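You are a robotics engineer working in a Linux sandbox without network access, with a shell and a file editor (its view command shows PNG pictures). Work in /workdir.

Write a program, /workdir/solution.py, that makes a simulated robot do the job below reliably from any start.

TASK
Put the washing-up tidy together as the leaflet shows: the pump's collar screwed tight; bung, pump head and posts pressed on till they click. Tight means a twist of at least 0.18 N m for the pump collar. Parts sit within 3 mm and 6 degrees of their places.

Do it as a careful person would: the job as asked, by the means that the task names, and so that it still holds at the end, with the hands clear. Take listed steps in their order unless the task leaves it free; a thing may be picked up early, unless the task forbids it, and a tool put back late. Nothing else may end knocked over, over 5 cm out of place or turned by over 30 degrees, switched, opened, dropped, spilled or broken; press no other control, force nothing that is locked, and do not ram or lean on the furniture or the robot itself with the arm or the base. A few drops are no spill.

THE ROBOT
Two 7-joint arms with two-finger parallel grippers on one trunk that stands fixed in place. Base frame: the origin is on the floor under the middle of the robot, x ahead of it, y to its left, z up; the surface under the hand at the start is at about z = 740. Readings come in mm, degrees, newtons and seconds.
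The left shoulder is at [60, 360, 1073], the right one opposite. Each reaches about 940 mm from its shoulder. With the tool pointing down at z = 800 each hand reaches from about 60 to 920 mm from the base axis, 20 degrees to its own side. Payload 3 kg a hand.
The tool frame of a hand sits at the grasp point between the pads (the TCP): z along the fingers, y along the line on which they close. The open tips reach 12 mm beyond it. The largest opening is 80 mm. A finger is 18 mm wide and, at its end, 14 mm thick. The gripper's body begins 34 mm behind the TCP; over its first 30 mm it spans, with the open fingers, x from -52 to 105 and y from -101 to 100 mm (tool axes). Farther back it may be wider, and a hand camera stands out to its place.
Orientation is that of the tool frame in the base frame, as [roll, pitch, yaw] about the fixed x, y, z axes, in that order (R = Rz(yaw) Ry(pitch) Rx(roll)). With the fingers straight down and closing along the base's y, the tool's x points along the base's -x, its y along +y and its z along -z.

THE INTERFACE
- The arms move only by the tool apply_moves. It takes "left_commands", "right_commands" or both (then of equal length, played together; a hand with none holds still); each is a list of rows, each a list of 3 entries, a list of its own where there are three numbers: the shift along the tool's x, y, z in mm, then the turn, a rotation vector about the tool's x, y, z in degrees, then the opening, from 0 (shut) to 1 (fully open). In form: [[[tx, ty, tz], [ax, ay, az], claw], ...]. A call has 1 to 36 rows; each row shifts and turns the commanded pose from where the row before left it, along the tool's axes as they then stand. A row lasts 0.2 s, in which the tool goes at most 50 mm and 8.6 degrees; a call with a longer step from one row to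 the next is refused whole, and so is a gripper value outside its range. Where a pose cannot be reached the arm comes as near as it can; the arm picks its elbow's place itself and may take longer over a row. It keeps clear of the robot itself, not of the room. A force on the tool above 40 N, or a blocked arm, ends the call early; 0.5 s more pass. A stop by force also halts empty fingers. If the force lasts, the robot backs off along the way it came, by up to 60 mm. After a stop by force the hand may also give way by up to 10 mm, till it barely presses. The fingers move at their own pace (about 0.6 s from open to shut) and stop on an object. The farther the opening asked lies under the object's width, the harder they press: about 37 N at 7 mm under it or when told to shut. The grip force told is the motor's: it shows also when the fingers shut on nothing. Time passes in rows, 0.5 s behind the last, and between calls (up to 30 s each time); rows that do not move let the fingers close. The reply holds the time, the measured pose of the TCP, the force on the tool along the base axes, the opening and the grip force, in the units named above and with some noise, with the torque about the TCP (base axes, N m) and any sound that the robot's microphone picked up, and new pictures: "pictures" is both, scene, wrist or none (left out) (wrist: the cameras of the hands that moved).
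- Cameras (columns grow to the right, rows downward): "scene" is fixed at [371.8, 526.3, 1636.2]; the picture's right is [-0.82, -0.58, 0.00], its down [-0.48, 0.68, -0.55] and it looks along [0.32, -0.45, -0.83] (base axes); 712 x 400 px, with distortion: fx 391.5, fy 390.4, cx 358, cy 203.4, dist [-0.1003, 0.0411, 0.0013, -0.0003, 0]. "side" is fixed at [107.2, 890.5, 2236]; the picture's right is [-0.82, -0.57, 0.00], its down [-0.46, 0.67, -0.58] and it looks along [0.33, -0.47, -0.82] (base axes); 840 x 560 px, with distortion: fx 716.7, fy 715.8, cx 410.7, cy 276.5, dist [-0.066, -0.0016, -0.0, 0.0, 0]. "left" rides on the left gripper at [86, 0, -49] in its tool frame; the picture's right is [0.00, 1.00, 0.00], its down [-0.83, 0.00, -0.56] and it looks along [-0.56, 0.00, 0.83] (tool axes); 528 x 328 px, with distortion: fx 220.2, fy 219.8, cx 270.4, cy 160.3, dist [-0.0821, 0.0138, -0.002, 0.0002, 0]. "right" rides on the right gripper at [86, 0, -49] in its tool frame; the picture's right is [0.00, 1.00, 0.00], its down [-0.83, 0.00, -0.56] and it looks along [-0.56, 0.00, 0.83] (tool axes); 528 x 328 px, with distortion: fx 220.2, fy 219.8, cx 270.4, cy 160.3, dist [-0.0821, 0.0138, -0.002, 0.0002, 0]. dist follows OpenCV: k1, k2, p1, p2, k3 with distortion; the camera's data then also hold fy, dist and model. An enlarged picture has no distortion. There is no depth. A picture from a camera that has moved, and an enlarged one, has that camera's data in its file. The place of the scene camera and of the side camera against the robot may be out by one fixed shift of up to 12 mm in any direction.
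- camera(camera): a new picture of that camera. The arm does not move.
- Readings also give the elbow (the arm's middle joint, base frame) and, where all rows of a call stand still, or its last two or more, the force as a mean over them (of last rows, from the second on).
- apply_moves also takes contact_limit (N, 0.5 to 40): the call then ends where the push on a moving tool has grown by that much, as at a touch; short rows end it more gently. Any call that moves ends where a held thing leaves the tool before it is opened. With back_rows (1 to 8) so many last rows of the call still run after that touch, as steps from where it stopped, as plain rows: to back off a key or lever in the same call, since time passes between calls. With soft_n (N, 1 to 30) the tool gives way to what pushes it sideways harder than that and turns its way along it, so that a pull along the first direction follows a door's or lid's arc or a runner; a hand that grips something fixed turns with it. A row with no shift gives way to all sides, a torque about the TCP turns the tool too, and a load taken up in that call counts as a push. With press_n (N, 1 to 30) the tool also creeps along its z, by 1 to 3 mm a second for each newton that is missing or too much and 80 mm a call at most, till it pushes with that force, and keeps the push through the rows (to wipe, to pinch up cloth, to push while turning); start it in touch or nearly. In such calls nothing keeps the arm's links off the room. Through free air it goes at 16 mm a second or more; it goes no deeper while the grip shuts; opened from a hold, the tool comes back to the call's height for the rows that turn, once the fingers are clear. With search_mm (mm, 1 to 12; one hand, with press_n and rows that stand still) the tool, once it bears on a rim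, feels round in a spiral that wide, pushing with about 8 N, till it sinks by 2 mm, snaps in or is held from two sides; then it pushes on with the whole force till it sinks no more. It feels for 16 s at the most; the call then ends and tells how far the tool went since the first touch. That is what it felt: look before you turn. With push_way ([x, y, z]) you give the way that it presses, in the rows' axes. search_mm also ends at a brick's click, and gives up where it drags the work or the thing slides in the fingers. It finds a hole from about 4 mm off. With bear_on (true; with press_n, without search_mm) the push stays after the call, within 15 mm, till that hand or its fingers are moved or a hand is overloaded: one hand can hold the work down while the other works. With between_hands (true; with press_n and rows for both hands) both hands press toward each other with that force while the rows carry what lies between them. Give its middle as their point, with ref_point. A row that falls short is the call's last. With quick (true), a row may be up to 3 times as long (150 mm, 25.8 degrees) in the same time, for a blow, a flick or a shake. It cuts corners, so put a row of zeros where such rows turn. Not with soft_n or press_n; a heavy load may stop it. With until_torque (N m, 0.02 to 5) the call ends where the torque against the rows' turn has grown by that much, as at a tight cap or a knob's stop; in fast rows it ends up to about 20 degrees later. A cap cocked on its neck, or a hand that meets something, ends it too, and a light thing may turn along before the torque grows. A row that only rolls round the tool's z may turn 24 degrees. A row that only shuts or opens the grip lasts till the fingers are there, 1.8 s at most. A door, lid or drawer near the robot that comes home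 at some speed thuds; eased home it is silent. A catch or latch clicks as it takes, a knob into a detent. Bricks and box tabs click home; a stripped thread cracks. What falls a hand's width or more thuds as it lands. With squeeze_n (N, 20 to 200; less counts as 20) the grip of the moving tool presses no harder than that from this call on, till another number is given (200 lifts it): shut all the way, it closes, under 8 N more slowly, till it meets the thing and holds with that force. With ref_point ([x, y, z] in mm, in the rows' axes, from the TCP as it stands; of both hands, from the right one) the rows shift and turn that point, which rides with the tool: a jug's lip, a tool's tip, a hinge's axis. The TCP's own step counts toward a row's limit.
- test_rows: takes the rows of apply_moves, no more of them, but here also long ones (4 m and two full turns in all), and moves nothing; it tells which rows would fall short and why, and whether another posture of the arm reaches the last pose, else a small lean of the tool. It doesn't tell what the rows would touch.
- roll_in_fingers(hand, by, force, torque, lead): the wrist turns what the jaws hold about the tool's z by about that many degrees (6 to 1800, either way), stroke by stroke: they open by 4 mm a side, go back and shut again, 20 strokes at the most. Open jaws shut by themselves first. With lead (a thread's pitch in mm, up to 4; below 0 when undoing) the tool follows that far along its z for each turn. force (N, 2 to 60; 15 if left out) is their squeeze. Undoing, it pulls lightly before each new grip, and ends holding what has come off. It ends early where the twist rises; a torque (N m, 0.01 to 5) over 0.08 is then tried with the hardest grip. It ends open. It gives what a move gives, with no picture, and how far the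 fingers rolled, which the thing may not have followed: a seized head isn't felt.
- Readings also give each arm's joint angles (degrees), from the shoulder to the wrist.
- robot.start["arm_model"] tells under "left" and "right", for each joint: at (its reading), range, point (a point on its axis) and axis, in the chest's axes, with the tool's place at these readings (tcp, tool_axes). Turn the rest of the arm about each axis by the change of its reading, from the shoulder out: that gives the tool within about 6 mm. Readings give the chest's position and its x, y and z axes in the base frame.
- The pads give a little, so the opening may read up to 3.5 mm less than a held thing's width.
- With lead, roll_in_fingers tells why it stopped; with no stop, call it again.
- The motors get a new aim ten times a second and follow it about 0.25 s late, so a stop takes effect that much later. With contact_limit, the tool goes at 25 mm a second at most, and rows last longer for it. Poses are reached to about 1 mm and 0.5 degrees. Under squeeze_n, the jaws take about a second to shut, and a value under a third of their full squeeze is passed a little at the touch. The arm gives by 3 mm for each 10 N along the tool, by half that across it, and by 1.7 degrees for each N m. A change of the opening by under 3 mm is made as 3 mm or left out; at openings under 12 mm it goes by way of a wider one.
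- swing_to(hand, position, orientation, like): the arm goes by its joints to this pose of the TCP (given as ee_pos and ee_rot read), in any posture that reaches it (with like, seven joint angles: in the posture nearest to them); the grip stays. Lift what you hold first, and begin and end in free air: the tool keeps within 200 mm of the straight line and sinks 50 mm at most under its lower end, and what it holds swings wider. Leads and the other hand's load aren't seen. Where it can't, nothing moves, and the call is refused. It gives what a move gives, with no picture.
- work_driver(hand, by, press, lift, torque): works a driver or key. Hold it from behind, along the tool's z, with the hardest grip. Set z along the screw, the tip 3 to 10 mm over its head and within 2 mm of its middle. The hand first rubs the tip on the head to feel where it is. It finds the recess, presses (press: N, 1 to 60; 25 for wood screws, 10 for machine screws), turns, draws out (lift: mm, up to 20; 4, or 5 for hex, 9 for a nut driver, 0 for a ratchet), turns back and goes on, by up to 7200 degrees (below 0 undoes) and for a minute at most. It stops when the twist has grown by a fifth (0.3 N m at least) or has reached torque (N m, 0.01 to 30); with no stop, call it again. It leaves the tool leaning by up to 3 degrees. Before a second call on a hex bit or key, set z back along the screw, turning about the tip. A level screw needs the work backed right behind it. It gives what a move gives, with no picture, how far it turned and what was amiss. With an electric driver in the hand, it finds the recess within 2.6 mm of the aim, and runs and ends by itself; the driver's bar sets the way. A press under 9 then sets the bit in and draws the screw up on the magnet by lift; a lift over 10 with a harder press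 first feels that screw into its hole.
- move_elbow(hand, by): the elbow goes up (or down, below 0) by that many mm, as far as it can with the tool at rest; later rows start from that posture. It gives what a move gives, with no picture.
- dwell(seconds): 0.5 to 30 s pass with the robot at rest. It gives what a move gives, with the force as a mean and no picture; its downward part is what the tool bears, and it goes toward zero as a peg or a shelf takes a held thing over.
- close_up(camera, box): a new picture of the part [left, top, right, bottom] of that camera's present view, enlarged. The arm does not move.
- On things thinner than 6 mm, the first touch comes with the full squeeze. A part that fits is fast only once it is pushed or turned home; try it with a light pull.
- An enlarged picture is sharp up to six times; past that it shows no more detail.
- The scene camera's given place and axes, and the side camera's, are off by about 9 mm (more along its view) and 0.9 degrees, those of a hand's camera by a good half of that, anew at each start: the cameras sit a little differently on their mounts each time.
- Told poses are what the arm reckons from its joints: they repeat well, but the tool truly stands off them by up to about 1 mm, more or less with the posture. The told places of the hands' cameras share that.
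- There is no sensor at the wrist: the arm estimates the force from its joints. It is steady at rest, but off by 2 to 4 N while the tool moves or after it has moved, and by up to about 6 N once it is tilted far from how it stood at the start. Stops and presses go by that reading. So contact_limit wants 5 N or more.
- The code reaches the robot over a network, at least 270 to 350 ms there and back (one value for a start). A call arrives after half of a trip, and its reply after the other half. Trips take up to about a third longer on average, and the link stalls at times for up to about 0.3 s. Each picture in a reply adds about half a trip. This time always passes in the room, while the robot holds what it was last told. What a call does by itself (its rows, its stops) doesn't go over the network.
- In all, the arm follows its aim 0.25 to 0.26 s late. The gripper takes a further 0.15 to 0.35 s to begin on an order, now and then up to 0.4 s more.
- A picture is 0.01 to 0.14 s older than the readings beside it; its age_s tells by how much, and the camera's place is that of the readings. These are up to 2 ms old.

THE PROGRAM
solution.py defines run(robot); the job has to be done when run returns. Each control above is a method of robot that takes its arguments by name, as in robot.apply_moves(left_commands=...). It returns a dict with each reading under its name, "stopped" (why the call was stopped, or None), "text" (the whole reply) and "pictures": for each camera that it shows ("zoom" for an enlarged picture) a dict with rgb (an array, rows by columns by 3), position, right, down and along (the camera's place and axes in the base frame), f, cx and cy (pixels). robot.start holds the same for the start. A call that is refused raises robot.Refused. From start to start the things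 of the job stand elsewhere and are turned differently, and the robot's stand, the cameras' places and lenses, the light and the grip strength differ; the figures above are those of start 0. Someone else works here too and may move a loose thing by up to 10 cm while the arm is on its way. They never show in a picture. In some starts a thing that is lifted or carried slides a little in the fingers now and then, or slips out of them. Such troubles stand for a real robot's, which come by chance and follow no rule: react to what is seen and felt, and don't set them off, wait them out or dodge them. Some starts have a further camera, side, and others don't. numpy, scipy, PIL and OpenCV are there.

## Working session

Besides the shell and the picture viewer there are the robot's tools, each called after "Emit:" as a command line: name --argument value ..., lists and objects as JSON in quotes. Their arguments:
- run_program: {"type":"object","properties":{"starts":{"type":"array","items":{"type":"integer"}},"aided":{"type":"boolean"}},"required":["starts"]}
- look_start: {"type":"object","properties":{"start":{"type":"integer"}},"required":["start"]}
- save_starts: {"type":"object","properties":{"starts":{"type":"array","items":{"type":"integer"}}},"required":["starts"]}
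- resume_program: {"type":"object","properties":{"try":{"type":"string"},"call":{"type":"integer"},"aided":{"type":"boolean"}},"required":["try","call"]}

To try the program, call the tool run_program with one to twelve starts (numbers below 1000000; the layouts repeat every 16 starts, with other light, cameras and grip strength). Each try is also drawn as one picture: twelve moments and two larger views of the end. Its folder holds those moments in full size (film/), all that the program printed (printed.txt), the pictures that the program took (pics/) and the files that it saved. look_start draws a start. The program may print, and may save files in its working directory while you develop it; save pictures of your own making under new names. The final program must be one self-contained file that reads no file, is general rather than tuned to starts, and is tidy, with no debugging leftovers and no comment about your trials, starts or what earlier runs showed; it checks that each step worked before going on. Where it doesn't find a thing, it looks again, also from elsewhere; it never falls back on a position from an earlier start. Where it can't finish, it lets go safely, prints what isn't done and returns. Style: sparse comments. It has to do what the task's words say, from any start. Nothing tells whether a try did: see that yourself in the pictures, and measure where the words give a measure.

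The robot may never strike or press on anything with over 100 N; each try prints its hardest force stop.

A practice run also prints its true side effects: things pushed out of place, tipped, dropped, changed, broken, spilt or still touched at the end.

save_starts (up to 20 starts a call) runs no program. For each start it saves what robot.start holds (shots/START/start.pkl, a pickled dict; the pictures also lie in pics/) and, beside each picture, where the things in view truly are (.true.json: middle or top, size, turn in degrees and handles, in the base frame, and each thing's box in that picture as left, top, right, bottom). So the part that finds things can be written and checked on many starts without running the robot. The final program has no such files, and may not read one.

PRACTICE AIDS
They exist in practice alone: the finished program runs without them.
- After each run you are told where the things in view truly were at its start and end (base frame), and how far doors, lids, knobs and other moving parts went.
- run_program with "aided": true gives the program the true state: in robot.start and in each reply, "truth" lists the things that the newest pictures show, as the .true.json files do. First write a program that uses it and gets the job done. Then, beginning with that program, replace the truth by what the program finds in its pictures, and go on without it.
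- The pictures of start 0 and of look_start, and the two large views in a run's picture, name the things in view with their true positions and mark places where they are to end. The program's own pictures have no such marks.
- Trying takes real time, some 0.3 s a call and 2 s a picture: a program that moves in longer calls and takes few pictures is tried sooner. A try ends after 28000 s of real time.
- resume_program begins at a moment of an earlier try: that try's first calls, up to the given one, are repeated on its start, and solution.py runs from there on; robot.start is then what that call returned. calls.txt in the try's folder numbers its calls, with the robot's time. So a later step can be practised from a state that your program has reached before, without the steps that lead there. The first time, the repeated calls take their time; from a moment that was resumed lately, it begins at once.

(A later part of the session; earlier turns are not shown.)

```bash
cd /workdir && cat src/g_job.py | tail -n +421; cat t10.py; cat ed.py sc.py
```

```text
            lean = 3 if seat.name == "divider" else 0.5
            T = hunt([view], shape, start, start, [1.2, 1.2, 9, lean, lean, 3], others)
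            T = polish([view], shape, T, start, start, np.array([0.4, 0.4, 3, lean / 2, lean / 2, 2]), others)
            T = swivel(view, shape, T, others) if shape is HEAD else T
            T = view.likelier(shape, T, upended(shape, T), others) if shape is CUP else T
            T = beside(view, T, goal, others) if shape is DIVIDER else T
            edges, colour = likeness([view], thing.kind, T, others)
            if edges + min(colour, 0.15) > 0.72 and (shape is not CUP or view.faces(shape, T)):
                thing.pose = T
                return T[2, 3] - goal[2, 3] if np.linalg.norm((T - goal)[:2, 3]) < 6 else np.inf
        return None

    def screw(self, index):
        """Turns the collar down its thread; returns whether it is tight."""
        collar, T = self.fitted[index], shift(z=19) @ self.goal(LEAFLET_STEPS[index])
        seated = T[2, 3] - THREAD
        arm, T = self.handiest(T @ collar.kind.twins @ DOWN, 56, collar)
        arm.opening = 56
        self.travel(arm, shift(z=40) @ T, T)
        if not self.sight(arm.look(around(COLLAR, collar.pose, 15)), collar, 5):
            self.lost.append(self.base)
            raise Trouble("the collar is not where it was")
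        T[:3, 3] = collar.pose[:3, 3] + 19 * UP
        for _ in range(6):
            level = shift(*T[:3, 3]) @ turn("z", arm.coordinates()[5]) @ DOWN
            arm.line(level)
            arm.trim(level)
            arm.read(self.robot.roll_in_fingers(hand=arm.name, by=360, force=15, torque=TWIST, lead=3))
            arm.aim, T[2, 3] = arm.at, max(arm.at[2, 3], seated)
            if "twist" in arm.stopped:
                self.stalls += 1
                break
        T[2, 3], collar.pose = seated, shift(z=seated - 19 - collar.pose[2, 3]) @ collar.pose
        arm.follow([arm.coordinates(), arm.coordinates(T @ turn("z", -6))])
        arm.line(T)
        arm.trim(pose(arm.at[:3, :3], T[:3, 3]))
        try:
            return arm.wrench(TWIST) > 0.75 * TWIST or self.stalls > 2
        finally:
            self.release(arm)

    def straighten(self, index, skew):
        """Turns the head on its stem, which may undo its click, and presses it on again."""
        head = self.fitted[index]
        tools = head.pose @ np.array([grip for grip, width, _ in head.kind.grips if width > 20])
        arm, T = self.handiest(tools, 40, head)
        arm.opening, arm.heard, turned = 40, "", head.pose @ turn("z", -skew) @ inv(head.pose) @ T
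        self.travel(arm, T @ shift(z=-STANDOFF), T, turned)
        self.turns += 1
        self.done.discard(index)
        try:
            if not arm.feel(STANDOFF * T[:3, 2], 9):
                arm.trim(T)
                arm.grip(0)
                arm.line(turned)
                if self.press(arm, 3, 28):
                    self.done.add(index)
        finally:
            self.release(arm)

    def clear_round(self, thing, goals):
        """Sets aside the nearest of the parts that keep the hands from a thing; returns whether there was one."""
        skin, things = apply(thing.pose, thing.kind.shape.skin(4)), self.bench.things
        gaps = {other: clearance(other.kind.shape, other.pose, skin, 110) for other in things
                if other.kind in PARTS and other is not thing and other.base is None}
        self.bench.things = [other for other in things if gaps.get(other, 110) >= 110]
        helps = self.planner.fitting(thing, goals)[0]
        self.bench.things = things
        for other in sorted((other for other in gaps if helps and gaps[other] < 110), key=gaps.get):
            poses = [T for T in self.planner.laid(other) if np.linalg.norm(T[:3, 3] - thing.middle) > 190]
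            move = poses and self.planner.move(other, other.pose, poses)
            if move:
                self.pick(other, move)
                self.set_down(move.arm, [move.put])
                return True
        return False

    def hover(self, arm, T, thing):
        """Brings the shut fingertips over a pose beside a thing, as a new picture shows the thing to lie."""
        arm.opening, planned = 0, thing.middle
        self.travel(arm, shift(z=30) @ T, T)
        self.lost.append(thing)
        self.sight(arm.look(around(thing.kind.shape, thing.pose, 12)), thing, 7)
        T = shift(*(thing.middle - planned)[:2], 30) @ T
        arm.line(T)
        arm.trim(T)

    def shove(self, thing):
        """Pushes or drags a thing out into more room; returns whether there was a way to."""
        plan = self.planner.shove(thing)
        if plan:
            arm, T, way, drag = plan
            self.hover(arm, T, thing)
            touched = arm.feel([0, 0, -38 if drag else -30], 6 if drag else 8, 2)
            if touched and drag:
                arm.feel(-1.5 * UP, 25, 2)
            if touched == drag:
                arm.feel(way, 18 if drag else 9)
            arm.line(shift(*STANDOFF * UP - 8 * unit(way)) @ arm.aim, 15)
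        return bool(plan)

    def topple(self, thing):
        """Rolls a bar that lies on its side onto its face by dragging its upper edge; returns whether it tried."""
        if thing.kind.name != "bar" or abs(thing.pose[2, 2]) > 0.5:
            return False
        top = shift(*thing.middle + (9 + 12.3) * UP) @ turn("z", heading(thing.pose[:, 2]))
        tools = np.array([top @ shift(x) @ turn("z", yaw) @ DOWN for x in (10, -10) for yaw in (0, 180)])
        _, T, arm = self.planner.handiest(tools, 0, self.bench.cloud(thing))
        if T is not None:
            way = unit(T[:3, 3] - top[:3, 3])
            self.hover(arm, T, thing)
            arm.feel([0, 0, -34], 6, 2)
            for vector in (-2.5 * UP, 7 * way, 10 * way - 2 * UP):
                arm.feel(vector, 25, 2)
            arm.line(shift(z=STANDOFF) @ arm.aim, 15)
        return T is not None

    def fetch(self, seat):
        """Takes up a part; returns the arm, or None where a thing was only looked at or moved elsewhere."""
        self.free_hands()
        loose = [thing for thing in self.bench.named(seat.name) if thing.base is None]
        if not loose:
            self.survey()
            raise Trouble(f"the {seat.name} was not found")
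        goals = {thing: self.goals(seat, thing.pose[2, 2] < 0.7) for thing in loose}
        plans = [(thing, *self.planner.fitting(thing, goals[thing])) for thing in loose]
        plans = [plan for plan in plans if plan[1]]
        if not plans and self.examined != seat.name:
            for thing in loose:
                self.seek(thing, closely=True)
            return None
        if not plans:
            if any(self.topple(thing) or self.clear_round(thing, goals[thing]) or self.shove(thing) for thing in loose):
                return None
            self.lost += loose
            raise Trouble(f"the {seat.name} lies where neither hand can take it")
        # One that lies on the base goes first, as it is in the way.
        plans = [plan for plan in plans if self.bench.ground(plan[0].middle) > TABLE + 10] or plans
        thing, move, direct = min(plans, key=lambda plan: plan[1].cost + 20 * (not plan[2]))
        self.pick(thing, move)
        if direct:
            return move.arm
        self.set_down(move.arm, [move.put])
        return None

    def standing_in(self, seat):
        """The part, not yet counted as fitted, that stands in a seat, or None."""
        for thing in self.bench.named(seat.name):
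            x, y, z = apply(inv(self.goal(seat)), thing.pose[:3, 3])
            if (thing.base is None and all(arm.load is not thing for arm in self.arms) and thing.pose[2, 2] > 0.98
                    and np.hypot(x, y) < 4 and abs(z) < (seat.entry if seat.clicks else 4)):
                return thing
        return None

    def put(self, index):
        """Takes a part to its seat and lets go of it; returns False where a thing was only set down elsewhere."""
        seat = LEAFLET_STEPS[index]
        holding = [arm for arm in self.arms if arm.load and arm.load.kind.name == seat.name and arm.offers < 3]
        arm = holding[0] if holding else self.fetch(seat)
        if not arm:
            return False
        thing, arm.heard = arm.load, ""
        arm.offers += 1
        try:
            upright = self.insert(arm, seat)
        except Trouble:
            if arm.dropped and self.fell_in(index, thing):
                arm.dropped = None
                return True
            raise
        if seat.clicks and "snap" in arm.heard:
            self.done.add(index)
        arm.held = arm.held if upright else inv(arm.at) @ self.goal(seat)
        self.fasten(index, thing)
        self.release(arm)
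        if "pop" in arm.heard:
            self.done -= {index, *(k for k, other in enumerate(LEAFLET_STEPS) if other.name in ("head", "post"))}
        if index in self.done and not upright:
            self.poke_home(thing)
        return True

    def fell_in(self, index, thing):
        """Whether a part that slipped out of the fingers over its seat has dropped into it."""
        goal = thing.kind.nearest(self.goal(LEAFLET_STEPS[index]), thing.pose)
        if np.linalg.norm((goal - thing.pose)[:2, 3]) < 15:
            thing.pose = shift(z=3) @ goal
            self.fasten(index, thing)
            if self.height(index) is None:
                self.loosen(index)
        return index in self.fitted

    def fasten(self, index, thing):
        thing.attach(self.base)
        self.fitted[index] = thing

    def loosen(self, index):
        self.fitted.pop(index).attach(None)
        self.done.discard(index)

    def secure(self, index):
        """Presses or screws home a part that still needs it, and checks that it is in its place."""
        seat, thing = LEAFLET_STEPS[index], self.fitted[index]
        if seat.clicks and index not in self.done and self.poke_home(thing):
            self.done.add(index)
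        height, fast = self.height(index), seat.clicks or seat.name == "collar"
        if height is None or (height >= 2.2 and seat.name != "collar"):
            self.seek(self.base)
            height = self.height(index)
        if height is None and index in self.done:
            return
        if height is None or (height >= 4 and not fast):
            self.loosen(index)
            self.lost += [thing] * (height is None)
            raise Trouble(f"the {seat.name} is not seen in its place")
        if seat.name == "collar" and index not in self.done:
            if not self.screw(index):
                raise Trouble("the collar is not tight")
            height = self.height(index) or 0
        skew = heading((inv(self.goal(seat)) @ thing.pose)[:, 0])
        if seat.name == "head" and abs(skew) > 2.5 + self.turns:
            self.straighten(index, skew)
            raise Trouble("the spout was turned aside")
        if seat.name == "post" and thing.fallen and index not in self.done and height < 2.2:
            self.loosen(index)
            thing.pose = upended(POST, thing.pose)
            raise Trouble("the post does not click, so it has to be turned end for end")
        if height >= (2.2 if seat.clicks and index not in self.done else 4):
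            self.done.discard(index)
            raise Trouble(f"the {seat.name} is not home")
        self.done.add(index)
        thing.pose = shift(z=-height) @ thing.pose

    def review(self):
        """Looks the tidy over from both sides; a part that merely stands in it and is gone counts as loose again."""
        views, centre = [], apply(self.base.pose, [0, 0, 80])
        whole = BASE.carrying(self.bench.riders(self.base))
        for side in (90, 270):
            arm = self.watch(centre, 300, 35, heading(self.base.pose[:, 0]) + side + np.arange(-40, 41, 20))
            views.append(arm.look(around(whole, self.base.pose, 10)))
            if not self.sight(views[-1], self.base, 7):
                self.lost.append(self.base)
                raise Trouble("the base is not where it was")
        for index, thing in list(self.fitted.items()):
            matches = [view.match(thing.kind.shape, thing.pose, self.bench.solids(thing)) for view in views]
            seen = [share for share, count in matches if count > 25]
            if thing.kind.name in ("divider", "cup", "bar") and seen and max(seen) < 0.3:
                self.done.discard(index)

    def fit_part(self, index):
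        if index not in self.fitted:
            thing = self.standing_in(LEAFLET_STEPS[index])
            if thing:
                self.fasten(index, thing)
            elif not self.put(index):
                return False
        self.secure(index)
        return True

    def attempt(self, action, tries):
        """Tries an action until it works, each time after looking for what went astray."""
        for _ in range(tries):
            for arm in self.arms:
                self.lost += [arm.dropped] if arm.dropped else []
                arm.dropped = None
            try:
                while self.lost:
                    self.seek(self.lost[0])
                    self.lost = self.lost[1:]
                if action() is not False:
                    return True
            except (Trouble, self.robot.Refused, ValueError) as trouble:
                print(f"Trying again: {trouble}")
        return False

    def let_go(self):
        """Leaves both hands empty and clear of the work."""
        self.attempt(self.free_hands, 3)
        for arm in self.arms:
            with contextlib.suppress(Trouble, self.robot.Refused):
                if arm.load:
                    arm.feel([0, 0, TABLE - lowest(arm.load.kind.shape, arm.aim @ arm.held)], 7)
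                    self.release(arm)
                self.park(arm)

    def assemble(self):
        for index in range(len(LEAFLET_STEPS)):
            if index not in self.done and not self.attempt(functools.partial(self.fit_part, index), 16):
                return False
        return True

    def run(self):
        try:
            if self.attempt(self.survey, 4):
                self.attempt(self.centre_base, 4)
                self.attempt(self.recalibrate, 2)
                if self.assemble():
                    self.attempt(self.review, 2)
                    self.assemble()
        finally:
            self.let_go()
            undone = [seat.name for index, seat in enumerate(LEAFLET_STEPS) if index not in self.done]
            print(f"Not done: {', '.join(undone)}." if undone else "The tidy is assembled.")


def run(robot):
    Job(robot).run()
from sc import *
G=[g for g in KINDS['divider'].grips if g[1]>20 and abs(angle(g[0][:3,2],-UP)-39)<1]
for g in G: print(show(g[0]),g[0][:3,0],g[0][:3,2])
job=scene((549,100,180),6,[])
for x,y in itertools.product((490,550,610,670),(-120,0,160)):
    row=[]
    for yaw in range(0,360,15):
        job.base.pose=at(x,y,yaw); worst=0
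        for k in (5,6):
            goal=job.goal(LEAFLET_STEPS[k])
            tools=np.array([goal@tw@g[0] for g in G for tw in KINDS['divider'].twins])
            tools=tools[(tools[:,2,0]<0)&((inv(goal)@tools)[:,0,2]<0)]
            worst=max(worst,min(job.planner.strains(a,tools,76).min() for a in job.arms))
        row.append('  .' if worst==np.inf else '%3d'%worst)
    print(x,'%4d'%y,''.join(row),len(tools))
print('        ',''.join('%3d'%(y//10) for y in range(0,360,15)))
def sub(p,*pairs):
    p='/workdir/'+(p if p.endswith('.py') else __import__('glob').glob('/workdir/src/'+p+'_*.py')[0][9:])
    s=open(p).read()
    for a,b in zip(pairs[::2],pairs[1::2]):
        assert s.count(a)==1,(s.count(a),a)
        s=s.replace(a,b)
    open(p,'w').write(s)
def between(p,a,b,new):
    p='/workdir/'+(p if p.endswith('.py') else __import__('glob').glob('/workdir/src/'+p+'_*.py')[0][9:])
    s=open(p).read(); assert s.count(a)==1,(s.count(a),a); i=s.index(a); j=s.index(b,i) if b else len(s)
    open(p,'w').write(s[:i]+new+s[j:])
from pl import *
def scene(base, done, loose):
    job=Job(types.SimpleNamespace(start=pickle.load(open('shots/0/start.pkl','rb'))))
    job.bench.sides=np.array([[-1,0,340],[1,0,-1100],[0,1,-700],[0,-1,-520.]])
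    job.base=Thing(KINDS['base'],shift(base[0],base[1],TABLE)@turn('z',base[2])); job.bench.things=[job.base]
    for k in range(done):
        s=LEAFLET_STEPS[k]; t=Thing(KINDS[s.name],job.base.pose@s.place@shift(z=-THREAD*(s.name=='collar'))); job.bench.things.append(t); job.fasten(k,t); job.done.add(k)
    job.bench.things+=[Thing(KINDS[n],T) for n,T in loose]
    return job
def at(x,y,yaw,z=740): return shift(x,y,z)@turn('z',yaw)
```

```bash
cd /workdir && grep -l base_places *.py; cat pl.py; cat lib.py; cat r.sh; cat build.sh; cat src/b_models.py
```

```text
final_045.py
final_053.py
rec.py
solution.py
from lib import *
import types,sys
exec(open('debug.py').read().split('def show')[1].join(['def show','']).split('def err')[0])
def job_at(run,n=-1,need=None):
    f=open(glob.glob(f'/workdir/runs/{run}*')[0]+'/views.pkl','rb'); ds=[]
    while True:
        try: d=pickle.load(f); d.pop('jpg'); ds.append(d)
        except EOFError: break
    d=ds[n if n<0 else n-1]
    if need: d=[d for d in ds if any(k==need for k,T in d['things'])][-1]
    job=Job(types.SimpleNamespace(start=pickle.load(open('shots/0/start.pkl','rb'))))
    job.bench.things=[Thing(KINDS[k],T) for k,T in d['things']]; job.bench.sides=np.array([[-1,0,340],[1,0,-1100],[0,1,-600],[0,-1,-520.]]); job.base=job.bench.named('base')[0]
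    return job
def why(job,thing,poses,grips,cloud):
    P=job.planner
    for arm in job.arms:
        for grip,width,cost in grips:
            tools=(np.array(poses)[:,None]@thing.kind.twins@grip).reshape(-1,4,4); op=opening_for(width); st=P.strains(arm,tools,op); s0=arm.strain(tools)
            if not np.isfinite(s0).any(): continue
            k=np.argmin(np.where(np.isfinite(st),st,1e3+s0)); T=tools[k]; g=job.bench.ground(T[:3,3])
            print(arm.name,'pitch %.0f'%angle(grip[:3,2],-UP),show(T),'strain %.1f/%.1f'%(s0[k],st[k]),'low f %.1f p %.1f w %.0f'%(lowest(fingers(op),T)-g,lowest(PALM,T)-g,arm.posture(T)[0][2]-g),'clear',np.array([clearance(*b,cloud) for b in arm.bodies(T,op)]),'crowd %.1f'%P.crowding(arm,T,op,cloud))
if __name__=='__main__':
    for run in sys.argv[1:]:
        job=job_at(run,need='bung'); b=job.bench.named('bung')[0]; print(run,show(b))
        why(job,b,[b.pose],b.kind.grips,job.bench.cloud())
import glob,pickle,json,time,os
os.environ['OMP_NUM_THREADS']='1'
exec(compile(''.join(open(f).read() for f in sorted(glob.glob('/workdir/src/[a-z]_*.py'))),'/workdir/v/all.py','exec'))
open('/workdir/v/all.py','w').write(''.join(open(f).read() for f in sorted(glob.glob('/workdir/src/[a-z]_*.py'))))
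np.set_printoptions(suppress=True,precision=2,linewidth=200)
SH={'tidy base':BASE,'square soap flask':FLASK,'pump tube':TUBE,'sponge divider':DIVIDER,'brush holder':CUP,'bamboo bar':BAR,'pump collar':COLLAR,'pump head':HEAD,'drain bung':BUNG,'rail post':POST,'pump insert':PUMP_TRAY,'rail insert':RAIL_TRAY,'tidy leaflet':LEAFLET}
def overlay(v,items,sc=1,col=(255,0,255),name='',others=()):
    im=cv2.resize(v.rgb[:,:,::-1],None,fx=sc,fy=sc,interpolation=cv2.INTER_CUBIC)
    for sh,T in items:
        _,uv,_=v.outline(sh,T,others,1500)
        for u in np.round((uv+.5)*sc-.5).astype(int): im[u[1]:u[1]+1+(sc>1.6),u[0]:u[0]+1+(sc>1.6)]=col
    im=im[::-1,::-1].copy(); cv2.putText(im,name,(3,14),0,.5,(0,255,255),1)
    return im
def sheet(ims,cols,f='/workdir/v/a.png'):
    ims=list(ims)
    while len(ims)%cols: ims.append(ims[0]*0)
    cv2.imwrite(f,np.vstack([np.hstack(ims[i:i+cols]) for i in range(0,len(ims),cols)]))
def load(run):
    S=pickle.load(open(f'/workdir/runs/{run}/shots.pkl','rb')); L={h:Lens() for h in('left','right')}; V={}; tr={}
    for k,p in S.items():
        if 'dist' in p: continue
        V[k]=View(p,L[p['hand']],[(fingers(round(p['ws'][p['hand']])-1),p['tool'])] if 'ws' in p else [])
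        for t in p.get('truth') or []: tr[(t['name'],tuple(np.round(np.array(t['centre'])/20)))]=t
    return V,L,[t for t in tr.values() if t['name'] in SH]
def truepose(t,tilt=None):
    sh=SH[t['name']]; T=turn('z',t['yaw']); mid=sh.middle.copy()
    if t['name']=='pump head': mid=np.array([0,-13,14])
    if t['name']=='tidy leaflet': mid=np.array([0,0,133])
    if tilt is not None: T=T@tilt
    return shift(*(np.array(t['centre'])-T[:3,:3]@mid))@T
NM={'tidy base':'base','square soap flask':'flask','pump tube':'tube','sponge divider':'divider','brush holder':'cup','bamboo bar':'bar','pump collar':'collar','pump head':'head','drain bung':'bung','rail post':'post','pump insert':'pump tray','rail insert':'rail tray','tidy leaflet':'leaflet'}
def views(run):
    out={}; f=open(glob.glob(f'/workdir/runs/{run}*')[0]+'/views.pkl','rb'); L={h:Lens() for h in('left','right')}
    while True:
        try: d=pickle.load(f)
        except EOFError: break
        d['pic']['rgb']=cv2.imdecode(d['jpg'],1); v=View(d['pic'],L[d['hand']],[(fingers(round(d['width'])),d['at'])]); v.d=d; v.n=len(out)+1; out[v.n]=v
        L[d['hand']].offset=d['offset']
        if d['wood'] is not None: L[d['hand']].wood=d['wood']
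    return out,L
MN={v:k for k,v in NM.items()}
#!/bin/bash
ulimit -v 1800000
export OMP_NUM_THREADS=1 OPENBLAS_NUM_THREADS=1
exec timeout 500 python3 -u "$@"
#!/bin/bash
cd /workdir
if [ "$1" = final ]; then cat src/[a-z]_*.py > solution.py; else cat src/[a-z]_*.py debug.py $1 > solution.py; fi
python3 -m py_compile solution.py && wc -l solution.py; rm -rf __pycache__


# ---------------------------------------------------------------- the kit and the hand

def walls(x, y, thick, z, frame=np.eye(4)):
    return ([Box((-x, x), (s * (y - thick), s * y), z, frame=frame) for s in (1, -1)]
            + [Box((s * (x - thick), s * x), (-y, y), z, frame=frame) for s in (1, -1)])


def socket(x, y, top, mouth):
    return Lathe([(8.85, FLOOR), (8.85, top), (mouth, top), (4.3, top - 1.3), (4.3, FLOOR)], shift(x, y))


def channel(x, side):
    at = shift(x, ROW)
    cheeks = [Box((s * 2.55, s * 5.25), (side * 25.1, side * 34.3), (FLOOR, 36.6), frame=at) for s in (1, -1)]
    return cheeks + [Box((-5.25, 5.25), (side * 31.7, side * 34.3), (FLOOR, 36.6), frame=at)]


def tray(x, y, *fixtures):
    return Shape(Box((-x, x), (-y, y), (0, 5)), *walls(x, y, 3, (4, 8.5)), *fixtures)


FLOOR, ROW, WELL, SLOT, RING, BOSS = 13.0, -12.0, -88.0, 25.0, 88.0, (105.0, 42.0)

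BASE = Shape(
    Box((-127, 127), (-58.6, 58.6), (0, FLOOR), 1.5), *walls(128.95, 58.95, 2.7, (FLOOR - 1, 18)),
    *walls(31.45, 31.45, 2.7, (FLOOR, 34.4), shift(WELL, ROW)),
    *[solid for x in (-SLOT, SLOT) for side in (1, -1) for solid in channel(x, side)],
    socket(-BOSS[0], BOSS[1], 26.5, 4.6), socket(*BOSS, 26.5, 4.6), socket(0, ROW, 20.7, 5.3),
    Lathe([(29.9, FLOOR), (29.9, 23.9), (26.65, 23.9), (26.65, FLOOR)], shift(RING, ROW)))
FLASK = Shape(
    Box((-28.1, 28.1), (-28.1, 28.1), (0, 83), 5.8), Lathe([(13.8, 83), (13.8, 95.8), (8.7, 95.8), (8.7, 83)]),
    *[Box((-18, 18), (28.05, 28.15), (35.5, 65.6), frame=turn("z", a)) for a in (0, 90, 180, 270)])
BUNG = Shape(Lathe([(0, 0), (3, 0), (4, 1), (4, 7), (9, 7), (9, 10), (7, 10), (7, 24.6), (6, 25.9), (0, 25.9)]))
TUBE = Shape(Lathe([(0, 0), (2.9, 0), (2.9, 45.5), (7.8, 53), (7.8, 82), (13.55, 82), (13.55, 85.1), (7.5, 85.1),
                    (7.5, 105), (6.45, 106), (4, 106), (4, 118.7), (2.8, 120), (0, 120)]))
COLLAR = Shape(Lathe([(14.5, 15), (14.5, 0), (18, 0), (18, 16.9), (17, 18), (8.1, 18), (8.1, 15), (14.5, 15)]))
HEAD = Shape(
    Lathe([(0, 13), (4.3, 13), (4.3, 0), (8.7, 0), (8.7, 16.3), (12.9, 16.3), (12.9, 26), (10.9, 28), (0, 28)]),
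    rod(3.4, 10, 29.3, shift(z=22) @ turn("x", 90)), rod(3.4, 1, 9.5, shift(0, -29.3, 22) @ turn("x", 128)))
CUP = Shape(Lathe([(0, 0), (26, 0), (26, 77.7), (23, 77.7), (23, 3), (0, 3)]))
DIVIDER = Shape(Box((-6, 6), (-31, 31), (52, 64), 4), Box((-1.9, 1.9), (-31.1, 31.1), (0, 53)))
POST = Shape(Lathe([(0, 0), (2.5, 0), (4, 1.5), (4, 12), (6.45, 12), (6.45, 148.4), (4, 148.4), (4, 161.3), (2.3, 163),
                    (0, 163)]))
BAR = Shape(Box((-118, 118), (-9, 9), (0, 12)),
            *[Lathe([(4.8, 12.02), (4.8, -0.02)], shift(s * BOSS[0])) for s in (1, -1)])
# Where the trays' holders keep the parts that cannot stand alone.
HOLDERS = {"pump tray": {"tube": [shift(50, 76, 9)]},
           "rail tray": {"post": [shift(x, 95, 5) for x in (30, 85)], "divider": [shift(x, -15, 5) for x in (-40, 40)],
                         "bar": [shift(0, -100, 12)]}}
PUMP_TRAY = tray(105, 115, Lathe([(12.4, 5), (12.4, 91), (8.5, 91), (8.5, 5)], shift(50, 76)),
                 Lathe([(7.5, 5), (7.5, 13), (4.5, 13), (4.5, 5)], shift(69, -28)), rod(3.8, 5, 15, shift(5, -38)))
RAIL_TRAY = tray(127.5, 125, *[rod(8.5, 5, 19, shift(x, 95)) for x in (30, 85)],
                 *[Box((x - 5.5, x + 5.5), (y - 5, y + 5), (5, 17)) for x in (-40, 40) for y in (-45, 15)],
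                 *[Box((x - 4, x + 4), (-115, -85), (5, 12)) for x in (-62, 62)])
LEAFLET = Shape(Box((-210, 210), (0, 3), (0, 297), frame=shift(0, -96, 1) @ turn("x", -27)))
WALL = Shape(Box((-900, 900), (98, 99), (0, 400)))

DOWN = turn("y", 180)
MOUNT = shift(86, 0, -49) @ turn("y", -34.2) @ turn("z", 90)
PALM = Shape(Box((-23, 23), (-103, 103), (-112, -34), 5), Box((-53, -22), (-16, 16), (-84, -42)),
             Box((75, 114), (-16, 16), (-89, -47)), Box((20, 80), (-9, 9), (-104, -68)),
             rod(46, -260, -105), Box((-22, 22), (-92, 92), (-170, -112)))
FOREARM = Shape(rod(72, -72, 260))


@functools.lru_cache(None)
def fingers(opening):
    y = opening / 2
    return Shape(*[Box((-half, half), (s * (y + inner), s * (y + outer)), z) for s in (1, -1)
                   for half, inner, outer, z in ((9.3, 0, 14.5, (-9, 12.3)), (10, 9, 20, (-17, -8)),
                                                 (10.5, 13, 25, (-26, -16)), (11, 10, 28, (-36, -25)))])


def reach_past(pitch):
    """How far the fingertips reach past the TCP along a line at this angle to the fingers."""
    return 12.3 * abs(np.cos(np.radians(pitch))) + 9.3 * abs(np.sin(np.radians(pitch)))


def holds(width, height, pitches, sink=99, at=np.eye(4), cost=0.0):
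    """Tool poses that close along y on the z axis at a height, with the fingertips at most sink past that axis."""
    found = []
    for pitch in {sign * p for p in pitches for sign in (1, -1)}:
        back = max(0, reach_past(90 - pitch) - sink) * np.sign(pitch)
        found.append((at @ shift(-back, 0, height) @ turn("y", -pitch) @ DOWN, width, cost))
    return found


def askew(width, height, pitches, sink, skew):
    """Holds that close at a slant to the z axis, for a thing that lies too far away to be taken squarely."""
    wide = (width + 18.6 * np.sin(np.radians(skew))) / np.cos(np.radians(skew))
    return [grip for s in (1, -1) for grip in holds(wide, 0, pitches, sink, shift(z=height) @ turn("x", s * skew), 10)]


def resting(shape, R):
    """A shape's pose when it lies turned by R with its middle over the origin."""
    x, y, _ = apply(R, shape.middle)
    return shift(-x, -y, -apply(R, shape.corners)[:, 2].min()) @ R


def pinches(shape, R, yaws=range(0, 360, 15), tips=2.2, cost=1):
    """Holds from every side on a small thing that lies turned by R, with the fingertips that far over the floor."""
    found, rest = [], resting(shape, R)
    for yaw, pitch in itertools.product(yaws, (0, 22, -22, 42)):
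        across = apply(turn("z", -yaw) @ rest, shape.corners)[:, 1]
        along = apply(turn("z", -yaw) @ rest, [0, 0, shape.middle[2]])[0]
        at = turn("z", yaw) @ shift(along, (across.max() + across.min()) / 2, tips + reach_past(pitch))
        oblique = abs(np.sin(np.radians(2 * yaw)))
        found.append((inv(rest) @ at @ turn("y", pitch) @ DOWN, np.ptp(across), cost + oblique))
    return found


class Kind:
    """A sort of thing: how it looks, which turns leave it the same, how it may lie and where it can be held.

    One that stands can be set down upright; one that is let go tipped falls onto its side."""

    def __init__(self, name, shape, colour, vivid, fold, lies=(), grips=(), guesses=4, stands=True, tipped=()):
        self.name, self.shape, self.colour, self.vivid, self.fold = name, shape, colour, vivid, fold
        self.twins = np.array([turn("z", 360 * k / fold) for k in range(fold)])
        self.rests = [resting(shape, R) for R in (np.eye(4), *lies)]
        self.laid, self.tipped = self.rests[0 if stands else 1:], [resting(shape, R) for R in tipped]
        self.grips, self.guesses = grips, guesses
        self.thinnest = min((width for _, width, _ in grips), default=0)

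    def yaws(self, rest):
        span = 360 / self.fold if abs(self.rests[rest][2, 2]) > 0.99 else 360
        radius = np.hypot(*apply(self.rests[rest], self.shape.corners)[:, :2].T).max()
        return spread(np.radians(span) * max(radius, 22), 11) * span

    def at_rest(self, T):
        return any(abs(angle(T[:3, 2], UP) - angle(rest[:3, 2], UP)) < 1.5 for rest in self.rests)

    def nearest(self, goal, T):
        """The goal, turned about its z as near to T as the symmetry allows."""
        yaw = heading((inv(goal) @ T)[:, 0])
        return goal @ turn("z", yaw if self.fold == ROUND else yaw - wrap(yaw, 360 / self.fold))


ROUND = 24
# How a divider can miss its slot: leaning on the guides or away from them, or lodged in it by one corner.
BESIDE = [shift(5.25 * s, 0, 23.6) @ turn("y", -s * lean) @ shift(1.9 * s, 0, -23.6 / np.cos(np.radians(lean)))
          for lean in (6, 12, 18, 24, 34, 45) for s in (1, -1)]
ASTRAY = [*BESIDE[4:6], *BESIDE[8:], *(shift(7.5 * s) @ turn("y", s * lean) for s in (1, -1) for lean in (22, 42, 64)),
          *(shift(z=z) @ resting(DIVIDER, turn("x", s * tilt)) for s in (1, -1)
            for tilt, z in ((9, 14), (22, 0), (38, 0), (54, 0)))]
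ON_SIDE, OVER, ACROSS = turn("x", 90), turn("x", 180), turn("z", 90)
ASIDE = [turn("y", s * 80) @ turn("z", s * 20) for s in (1, -1)]
STEEP, SLANT, LYING = (0, 10, 20, 30), (45,), (70, 90, 110)
KINDS = {kind.name: kind for kind in (
    Kind("base", BASE, "green", 1.0, 1, grips=[
        *[grip for yaw in (0, 180) for x in (-SLOT, SLOT)
          for grip in holds(68.6, 33, (0,), at=shift(x, ROW) @ turn("z", yaw))
          + holds(68.6, 35, (10, 20), at=shift(x, ROW) @ turn("z", yaw))],
        *[grip for yaw in (0, 180) for grip in holds(63, 33, (0, 15), at=shift(WELL, ROW) @ turn("z", yaw), cost=4)]]),
    Kind("leaflet", LEAFLET, "white", 1.0, 1),
    Kind("pump tray", PUMP_TRAY, "tan", 0.4, 1, guesses=3),
    Kind("rail tray", RAIL_TRAY, "tan", 0.4, 1, guesses=3),
    Kind("flask", FLASK, "amber", 1.0, 4, [ON_SIDE],
         holds(56, 72, STEEP) + holds(56, 68, (40, 50), 5) + holds(56, 72, (45, 55), 0, cost=3)
         + holds(56, 45, LYING, cost=1) + holds(56, 20, LYING, cost=4) + holds(56, 70, LYING, cost=4)
         + holds(56, 14, (130, 145), 3, cost=5) + askew(56, 24, (132,), 0, 24) + askew(56, 59, (48,), 0, 24)
         + [grip for yaw in range(0, 90, 10) for pitch in (25, 40, 50, 60)
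            for grip in holds(27.6, 85.5 + reach_past(pitch), (pitch,), at=turn("z", yaw), cost=3)]),
    Kind("cup", CUP, "white", 0.6, ROUND, [ON_SIDE, OVER],
         holds(52, 62, STEEP + SLANT + (60,)) + holds(52, 13, (120, 135, 160, 180))
         + askew(52, 22, (132,), 3, 26) + askew(52, 56, (48,), 3, 26)
         + [grip for z in (15, 39, 63) for grip in holds(52, z, LYING, cost=abs(z - 39) / 10)]),
    Kind("divider", DIVIDER, "white", 0.6, 2, [turn("y", 86)],
         [grip for y in (0, -18, 18)
          for grip in holds(11.5, 59, STEEP + SLANT, at=shift(y=y) @ ACROSS, cost=6 + abs(y) / 9)]
         + holds(62, 55, STEEP, cost=1) + holds(62, 56, (39, 58), 4.5, cost=3) + holds(62, 66, (0, 20), cost=12)
         + holds(62, 52, (66, 86, 106), 4.2, cost=3) + pinches(DIVIDER, turn("y", 86), (90, 270), 1.1, 8),
         stands=False),
    Kind("tube", TUBE, "white", 0.6, ROUND, [turn("x", 83)],
         holds(14.6, 100, (0, 10)) + holds(14.6, 102, (20, 30)) + holds(14.6, 102, (36, 45, 56, 83), 12)
         + holds(15.6, 66, (63, 83, 103), 9) + holds(5.8, 30, (83,), 5, cost=5) + holds(15.6, 66, (125,), 6, cost=5)
         + askew(15.6, 68, (45, 125), 5, 42), stands=False),
    Kind("collar", COLLAR, "gold", 1.0, ROUND, [ON_SIDE, OVER],
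         holds(36, 18.5, STEEP) + holds(36, 13, SLANT + (60,), cost=2) + holds(36, 17.5, SLANT) + holds(36, 9, LYING)
         + holds(36, 1, (131, 160, 180)) + pinches(COLLAR, ON_SIDE, (0, 180), 9), tipped=[turn("x", 106)]),
    Kind("head", HEAD, "black", 1.0, 1, [OVER, *ASIDE],
         [grip for yaw in (-30, -15, 0, 15, 30) for side in (90, 270)
          for grip in holds(26, 23, STEEP + SLANT, at=turn("z", side + yaw), cost=abs(yaw) / 20)]
         + [grip for yaw in (-20, 0, 20, 160, 180, 200)
            for grip in holds(17.4, 3, (50, 60, 80, 128), 7.5, turn("z", yaw), 2)]
         + [grip for yaw in range(0, 360, 30) for grip in holds(17.4, 3, (180,), at=turn("z", yaw), cost=2)]
         + [grip for R in ASIDE for tips in (2.2, 11.5) for grip in pinches(HEAD, R, (90, 270), tips, 4 + tips / 2)],
         tipped=[turn("y", 104), turn("y", -104)]),
    Kind("bung", BUNG, "red", 1.0, ROUND, [turn("x", 96.5), OVER],
         holds(14, 24, (0, 10)) + holds(14, 26, (20, 30)) + holds(14, 24.5, (48,), 5.5)
         + holds(18, 5, (135, 180), 7, cost=3) + pinches(BUNG, turn("x", 96.5))
         + pinches(BUNG, turn("x", 96.5), (0, 180), 9, 10),
         guesses=6, stands=False, tipped=[turn("x", 118)]),
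    Kind("post", POST, "steel", 0.2, ROUND, [ON_SIDE],
         holds(13, 139, STEEP) + holds(13, 135, SLANT + (62,), 5) + holds(13, 28, (118, 135), 5)
         + askew(13, 125, (50,), 4.5, 42) + askew(13, 38, (130,), 4.5, 42)
         + [grip for z in range(32, 140, 25) for grip in holds(13, z, LYING, 5, cost=abs(z - 82) / 8)],
         guesses=10, stands=False),
    Kind("bar", BAR, "bamboo", 0.3, 2, [ON_SIDE],
         [grip for x in (-42, -60, -80, 0, 40, 80) for z in (9, 13.7, 16.5)
          for grip in holds(18, z, (0, 10, 20, 35), at=shift(x), cost=abs(x + 42) / 10 + z / 8)],
         guesses=10))}
TRAYS, PARTS = list(KINDS.values())[2:4], list(KINDS.values())[4:]
```

```bash
cd /workdir && cat src/d_find.py; cat fv.py
```

```text
# ---------------------------------------------------------------- finding things without a guess

def learn_wood(views):
    """Sets a camera's table tone to the commonest woody one on the table's plane."""
    grid, tones = np.mgrid[380:860:6, -480:480:6, TABLE:TABLE + 1].reshape(3, -1).T, []
    for view in views:
        uv = view.project(grid)
        u, v = uv[view.inside(uv)].astype(int).T
        tones.append(tone(view.image[v, u]))
    tones = np.vstack(tones)
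    wood = np.array([0.28, 0.44])
    for width in (2, 1.5, 1, 1, 1, 1):
        near = (np.abs(tones[:, :2] - wood) < width * np.array([0.05, 0.08])).all(1)
        wood = np.median(tones[near, :2], axis=0)
    views[0].lens.wood = np.float32([*wood, np.median(tones[near, 2])])


def overlap(offset):
    """The part of an array's axis that is left when it is shifted back by an offset."""
    return slice(offset, None) if offset >= 0 else slice(offset)


class Scan:
    """The evidence of several views, gathered in level layers over a patch of the table."""
    CELL, LAYER = 3.0, 10.0

    def __init__(self, views, low, high, clutter=()):
        self.views, self.low = views, np.array(low, float)
        self.size = ((np.array(high) - low) / self.CELL).astype(int)
        self.evidence = functools.lru_cache(5)(lambda cue: [view.evidence(cue, clutter) for view in views])
        self.layers = {}

    def layer(self, cue, level):
        if (cue, level) not in self.layers:
            self.layers[cue, level] = self.gather(cue, level)
        return self.layers[cue, level]

    def gather(self, cue, level):
        total = 0
        for view, evidence in zip(self.views, self.evidence(cue)):
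            lens = np.array([[view.f, 0, view.centre[0]], [0, view.f, view.centre[1]], [0, 0, 1]])
            plane = (inv(view.camera) @ shift(*self.low, TABLE + level * self.LAYER))[:3, [1, 0, 3]]
            total += cv2.warpPerspective(np.float32(evidence), lens @ plane * [self.CELL, self.CELL, 1],
                                         self.size[::-1], flags=cv2.INTER_LINEAR | cv2.WARP_INVERSE_MAP)
        return total if cue == "seen" else total / np.maximum(self.layer("seen", level), 1.3)

    @staticmethod
    @functools.lru_cache(None)
    def template(kind, rest):
        """Sample points of a resting thing: on its edges, with their tangents, and in and around its body."""
        T, rng = kind.rests[rest], np.random.default_rng(0)
        eyes = apply(inv(T), [(0, 0, 900), (-400, 0, 700), (200, 350, 700), (200, -350, 700)])
        points, tangents = map(np.vstack, zip(*[kind.shape.edges(eye, 2.0) for eye in eyes]))
        some = rng.choice(len(points), 110)
        skin = kind.shape.skin(max(2, kind.shape.reach // 20))
        skin = skin[~kind.shape.hides(eyes[0], skin, 4)]
        around = skin[rng.choice(len(skin), 3000)] + unit(rng.normal(size=(3000, 3)) * [1, 1, 0]) @ T[:3, :3] * 11
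        around = around[kind.shape.distance(around) > 6][:40]
        return (apply(T, points[some]), tangents[some] @ T[:3, :3].T,
                apply(T, skin[rng.choice(len(skin), 40)]), apply(T, around))

    def score(self, kind, rest, yaw):
        points, tangents, body, around = self.template(kind, rest)
        twice, upright = 2 * (np.arctan2(tangents[:, 1], tangents[:, 0]) + np.radians(yaw)), abs(tangents[:, 2]) > 0.8
        total = np.zeros(self.size, np.float32)
        for cue, at, weights in (("cos", points, np.cos(twice) * ~upright), ("sin", points, np.sin(twice) * ~upright),
                                 ("upright", points, upright * 1.0),
                                 (kind.colour, body, np.full(len(body), kind.vivid)),
                                 (kind.colour, around, np.full(len(around), -kind.vivid))):
            cells = apply(turn("z", yaw), at + 3 * UP) / [self.CELL, self.CELL, self.LAYER]
            for (i, j, level), weight in zip(np.round(cells).astype(int).tolist(), weights):
                if abs(weight) > 0.15:
                    patch = total[overlap(-i), overlap(-j)]
                    cv2.scaleAdd(self.layer(cue, level)[overlap(i), overlap(j)], weight / len(at), patch, patch)
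        return total

    def guesses(self, kind, rests):
        """Likely poses of a kind of thing, the best first."""
        found, kept = [], []
        for rest in rests:
            for yaw in kind.yaws(rest):
                score = self.score(kind, rest, yaw)
                peaks = np.argwhere(score == cv2.dilate(score, np.ones((7, 7))))
                found += [(score[i, j], rest, yaw, self.places([i, j]))
                          for i, j in peaks[np.argsort(-score[tuple(peaks.T)])[:40]]]
        for _, rest, yaw, place in sorted(found, key=lambda guess: -guess[0]):
            if not any(rest == r and abs(wrap(yaw - y)) < 35 and np.linalg.norm(place - p) < 0.25 * kind.shape.reach
                       for r, y, p in kept):
                kept.append((rest, yaw, place))
                yield shift(*place, TABLE + 3) @ turn("z", yaw) @ kind.rests[rest]

    def places(self, cells):
        return self.low + self.CELL * np.array(cells)

    def table(self):
        """The lines that bound the table, as rows of an outward normal and an offset."""
        wood = cv2.morphologyEx(np.uint8(self.layer("wood", 0) > 0.35), cv2.MORPH_OPEN, np.ones((9, 9)))
        return ConvexHull(self.places(np.argwhere(wood))).equations

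    def leaflet(self):
        """The leaflet faces the robot: a band of paper with bare table before it and at both its ends."""
        paper, wood = (np.pad(self.layer(cue, 0), 85) for cue in ("white", "wood"))
        ends = cv2.blur(wood, (12, 8))
        bare = np.roll(cv2.blur(wood, (136, 6)), 4, 0) + 0.4 * sum(np.roll(ends, (-4, s), (0, 1)) for s in (78, -78))
        score = (np.roll(cv2.blur(paper, (136, 12)), -7, 0) * bare)[85:-85, 85:-85]
        return shift(*self.places(np.unravel_index(score.argmax(), score.shape)) + [96, 0], TABLE) @ turn("z", -90)


def showing(views, shape, T, most=5):
    """The views that show most of a thing."""
    points = apply(T, shape.corners)[::1 + len(shape.corners) // 40]
    shown = []
    for view in views:
        uv = view.project(points)
        u, v = uv[view.inside(uv)].astype(int).T
        size = view.f / np.linalg.norm(points.mean(0) - view.camera[:3, 3])
        shown.append(view.unscreened[v, u].sum() / len(points) * size ** 0.5)
    return [views[i] for i in np.argsort(shown)[::-1][:most] if shown[i] > 0.25 * max(shown)]


def likeness(views, kind, T, others, riders=()):
    """The shares of a thing's edges, with those of what rides on it, and of its colour that the views bear out."""
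    whole = kind.shape.carrying(riders)
    matches = np.array([view.match(whole, T, others, 2 * (len(views) > 1)) for view in views]).reshape(-1, 2)
    others = [*others, *((shape, T @ local) for shape, local in riders)]
    skin, tints = apply(T, kind.shape.skin(max(2, kind.shape.reach // 8))), []
    for view in views:
        uv = view.project(skin)
        shown = np.flatnonzero(view.inside(uv))
        u, v = np.round(uv[shown[~view.hidden(skin[shown], others)]]).astype(int).T
        tints.extend(tinted(tone(view.image[v, u]) - view.lens.wood, kind.colour))
    return matches[:, 0] @ matches[:, 1] / (matches[:, 1].sum() + 5), sum(tints) / (len(tints) + 5)


class Thing:
    """A thing on the table, or one that is fitted and so moves with the base."""

    def __init__(self, kind, T):
        self.kind, self.local, self.base = kind, T, None
        self.fallen = self.confirmed = False

    @property
    def pose(self):
        return self.local if self.base is None else self.base.pose @ self.local

    @pose.setter
    def pose(self, T):
        self.local = T if self.base is None else inv(self.base.pose) @ T

    def attach(self, base):
        T, self.base = self.pose, base
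        self.pose = T

    @property
    def middle(self):
        return apply(self.pose, self.kind.shape.middle)


class Bench:
    """What is known to be on the table."""

    def __init__(self):
        self.things, self.sides = [], None

    @property
    def level(self):
        """The table's height; until the table has been surveyed, one that is over any part."""
        return TABLE + 175 * (self.sides is None)

    def named(self, *names):
        return [thing for thing in self.things if thing.kind.name in names]

    def solids(self, but=None):
        return [(thing.kind.shape, thing.pose) for thing in self.things
                if but is None or but not in (thing, thing.base)]

    def riders(self, base):
        return [(thing.kind.shape, thing.local) for thing in self.things if base and thing.base is base]

    def holders(self, kind):
        return [tray.pose @ T for tray in self.named(*HOLDERS) for T in HOLDERS[tray.kind.name].get(kind.name, [])]

    def clutter(self):
        """The leaflet and the rims and fixtures of the trays, whose edges can be taken for a part's."""
        return [apply(thing.pose, hull) for thing in self.named("leaflet", "pump tray", "rail tray", "base")
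                for hull in thing.kind.shape.hulls[thing.kind.name != "leaflet":]]

    def cloud(self, but=None):
        points = [apply(T, shape.skin(10 if shape is LEAFLET else 4)) for shape, T in self.solids(but)]
        points += [apply(leaflet.pose, WALL.skin(20)) for leaflet in self.named("leaflet")]
        points = np.vstack(points + [np.zeros((0, 3))])
        return points[points[:, 2] > TABLE + 3]

    def ground(self, points, inset=0.0, but=None):
        """The height of the table, a tray's floor or the base's floor under the points."""
        height = np.full(np.shape(points)[:-1], self.level)
        for thing in self.named("pump tray", "rail tray", "base"):
            half = thing.kind.shape.solids[0].half
            within = (np.abs(apply(inv(thing.pose), points)[..., :2]) < half[:2] - inset).all(-1)
            height = np.where(within & (thing is not but), np.maximum(height, TABLE + 2 * half[2]), height)
        return height

    def margin(self, points):
        """How far points lie inside the table's edges."""
        return -(points[..., :2] @ self.sides[:, :2].T + self.sides[:, 2]).max(-1)

    def vacant(self, kind, T, but):
        """Whether a thing could be there: on the table, not on the leaflet, and not where another part stands."""
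        skin, middle = apply(T, kind.shape.skin(max(4, kind.shape.reach // 8))), apply(T, kind.shape.middle)
        if self.sides is not None and self.margin(middle) < 5:
            return False
        for thing in self.things:
            if thing.kind.name == "leaflet":
                x, y, _ = apply(inv(thing.pose), middle)
                if y > 98 or (abs(x) < 215 and y > -115):
                    return False
            elif (thing is not but and thing.kind not in TRAYS and kind not in TRAYS
                  and np.linalg.norm(thing.middle - middle) < thing.kind.shape.reach + kind.shape.reach):
                # A like thing nearby lends its edges to a guess before or behind it.
                near = 20 if thing.kind is kind else 2
                if (thing.kind.shape.distance(apply(inv(thing.pose), skin)) < near).mean() > 0.45:
                    return False
        return True

    def refit(self, views, kind, T, reach, but=None, settle=0):
        """Fits a thing about a guess; returns the pose and the shares of edges and colour that are borne out.

        With settle, its height is unknown at first, a lying thing may lean by that many degrees, and it is then
        put on what lies under it."""
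        others, riders, upright = self.solids(but), self.riders(but), abs(T[2, 2]) > 0.9
        shape, slab = kind.shape.carrying(riders), kind in TRAYS or kind.name == "base"
        rise, lean = (2 if slab and len(views) == 1 else 0.3, 0.2) if kind.at_rest(T) else (2, 6)
        if settle:
            rise, lean = 7, lean if slab or (upright and kind.name != "bar" and len(views) > 1) else settle
        yaw = 0.1 if kind.fold == ROUND and upright else min(20, 60 * reach / kind.shape.reach)
        start, doubt = T, [reach, reach, rise, lean, lean, yaw]
        T = fit(views, shape, start, doubt, others)
        if shape in (CUP, COLLAR) and len(views) == 1 and but and but.base is None and views[0].faces(shape, T):
            T = views[0].likelier(shape, T, fit(views, shape, upended(shape, start), doubt, others), others)
        corners = apply(T, kind.shape.corners)
        above = (corners[:, 2] - (TABLE if slab else self.ground(corners, 4))).min()
        holding = [H for H in self.holders(kind) if gap(H, T)[0] < 12 and T[2, 2] > 0.98]
        above = T[2, 3] - holding[0][2, 3] if holding else above
        if settle and (above < 2.5 or slab or holding):
            T = shift(z=-above) @ T
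            sliding = np.array([2, 2, 0.01, 0.01, 0.01, 2])
            T = polish(views, shape, T, shift(*apply(T, shape.middle)), T, sliding, others)
        shares = likeness(views, kind, T, others, riders)
        if slab:
            T = flat(T)
        elif kind.fold == ROUND and not upright:
            T = T @ turn("z", heading(T[:3, :3].T @ np.cross(UP, T[:3, 2])))
        return T, *shares

    def search(self, scan, kind, rests, but=None):
        """The worth and the pose of the guess that the scan's views bear out best; the pose may be None."""
        def tried(T, reach, lean):
            T, edges, colour = self.refit(showing(scan.views, kind.shape, T), kind, T, reach, but, settle=lean)
            return (edges + 0.5 * min(colour, 0.6)) * (colour > 0.25 and self.vacant(kind, T, but)), edges, T

        def possible(T):
            return self.vacant(kind, T, but) and showing(scan.views, kind.shape, T)

        slab = kind in TRAYS or kind.name == "base"
        guesses = (T if slab else shift(z=self.ground(apply(T, kind.shape.middle)) - TABLE - 3) @ T
                   for T in scan.guesses(kind, rests))
        guesses = itertools.chain(self.holders(kind) if 0 in rests else [], guesses)
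        found = [tried(T, 10, 5) for T in itertools.islice(filter(possible, guesses), kind.guesses * len(rests))]
        if kind.shape is DIVIDER and any(rests):
            slots = [base.pose @ shift(x, ROW, FLOOR) for base in self.named("base") for x in (-SLOT, SLOT)]
            found += [tried(slot @ T, 10, 10) for slot in slots for T in ASTRAY if possible(slot @ T)]
        for reach, lean in [(10, 20)] * any(rests) + [(6, 5)]:
            found += [tried(T, reach, lean) for _, _, T in sorted(found, key=lambda one: -one[0])[:3]]
        least = 0.3 if kind in TRAYS or self.sides is None else 0.48
        return max([(worth, T) for worth, edges, T in found if worth and edges > least],
                   key=lambda one: one[0], default=(0, None))
from lib import *
def final_views(run):
    d=glob.glob(f'/workdir/runs/{run}*')[0]
    calls=[int(l.split()[0]) for l in open(d+'/calls.txt') if 'close_up' in l]
    pics=sorted(glob.glob(d+'/pics/*_zoom.png'),key=lambda p:int(p.split('/')[-1].split('_')[0]))
    def get(n,lens):
        p=pics[calls.index(n)]; j=json.load(open(p[:-4]+'.json')); j['rgb']=cv2.imread(p)[:,:,::-1]
        return View(j,lens,[])
    return get
```

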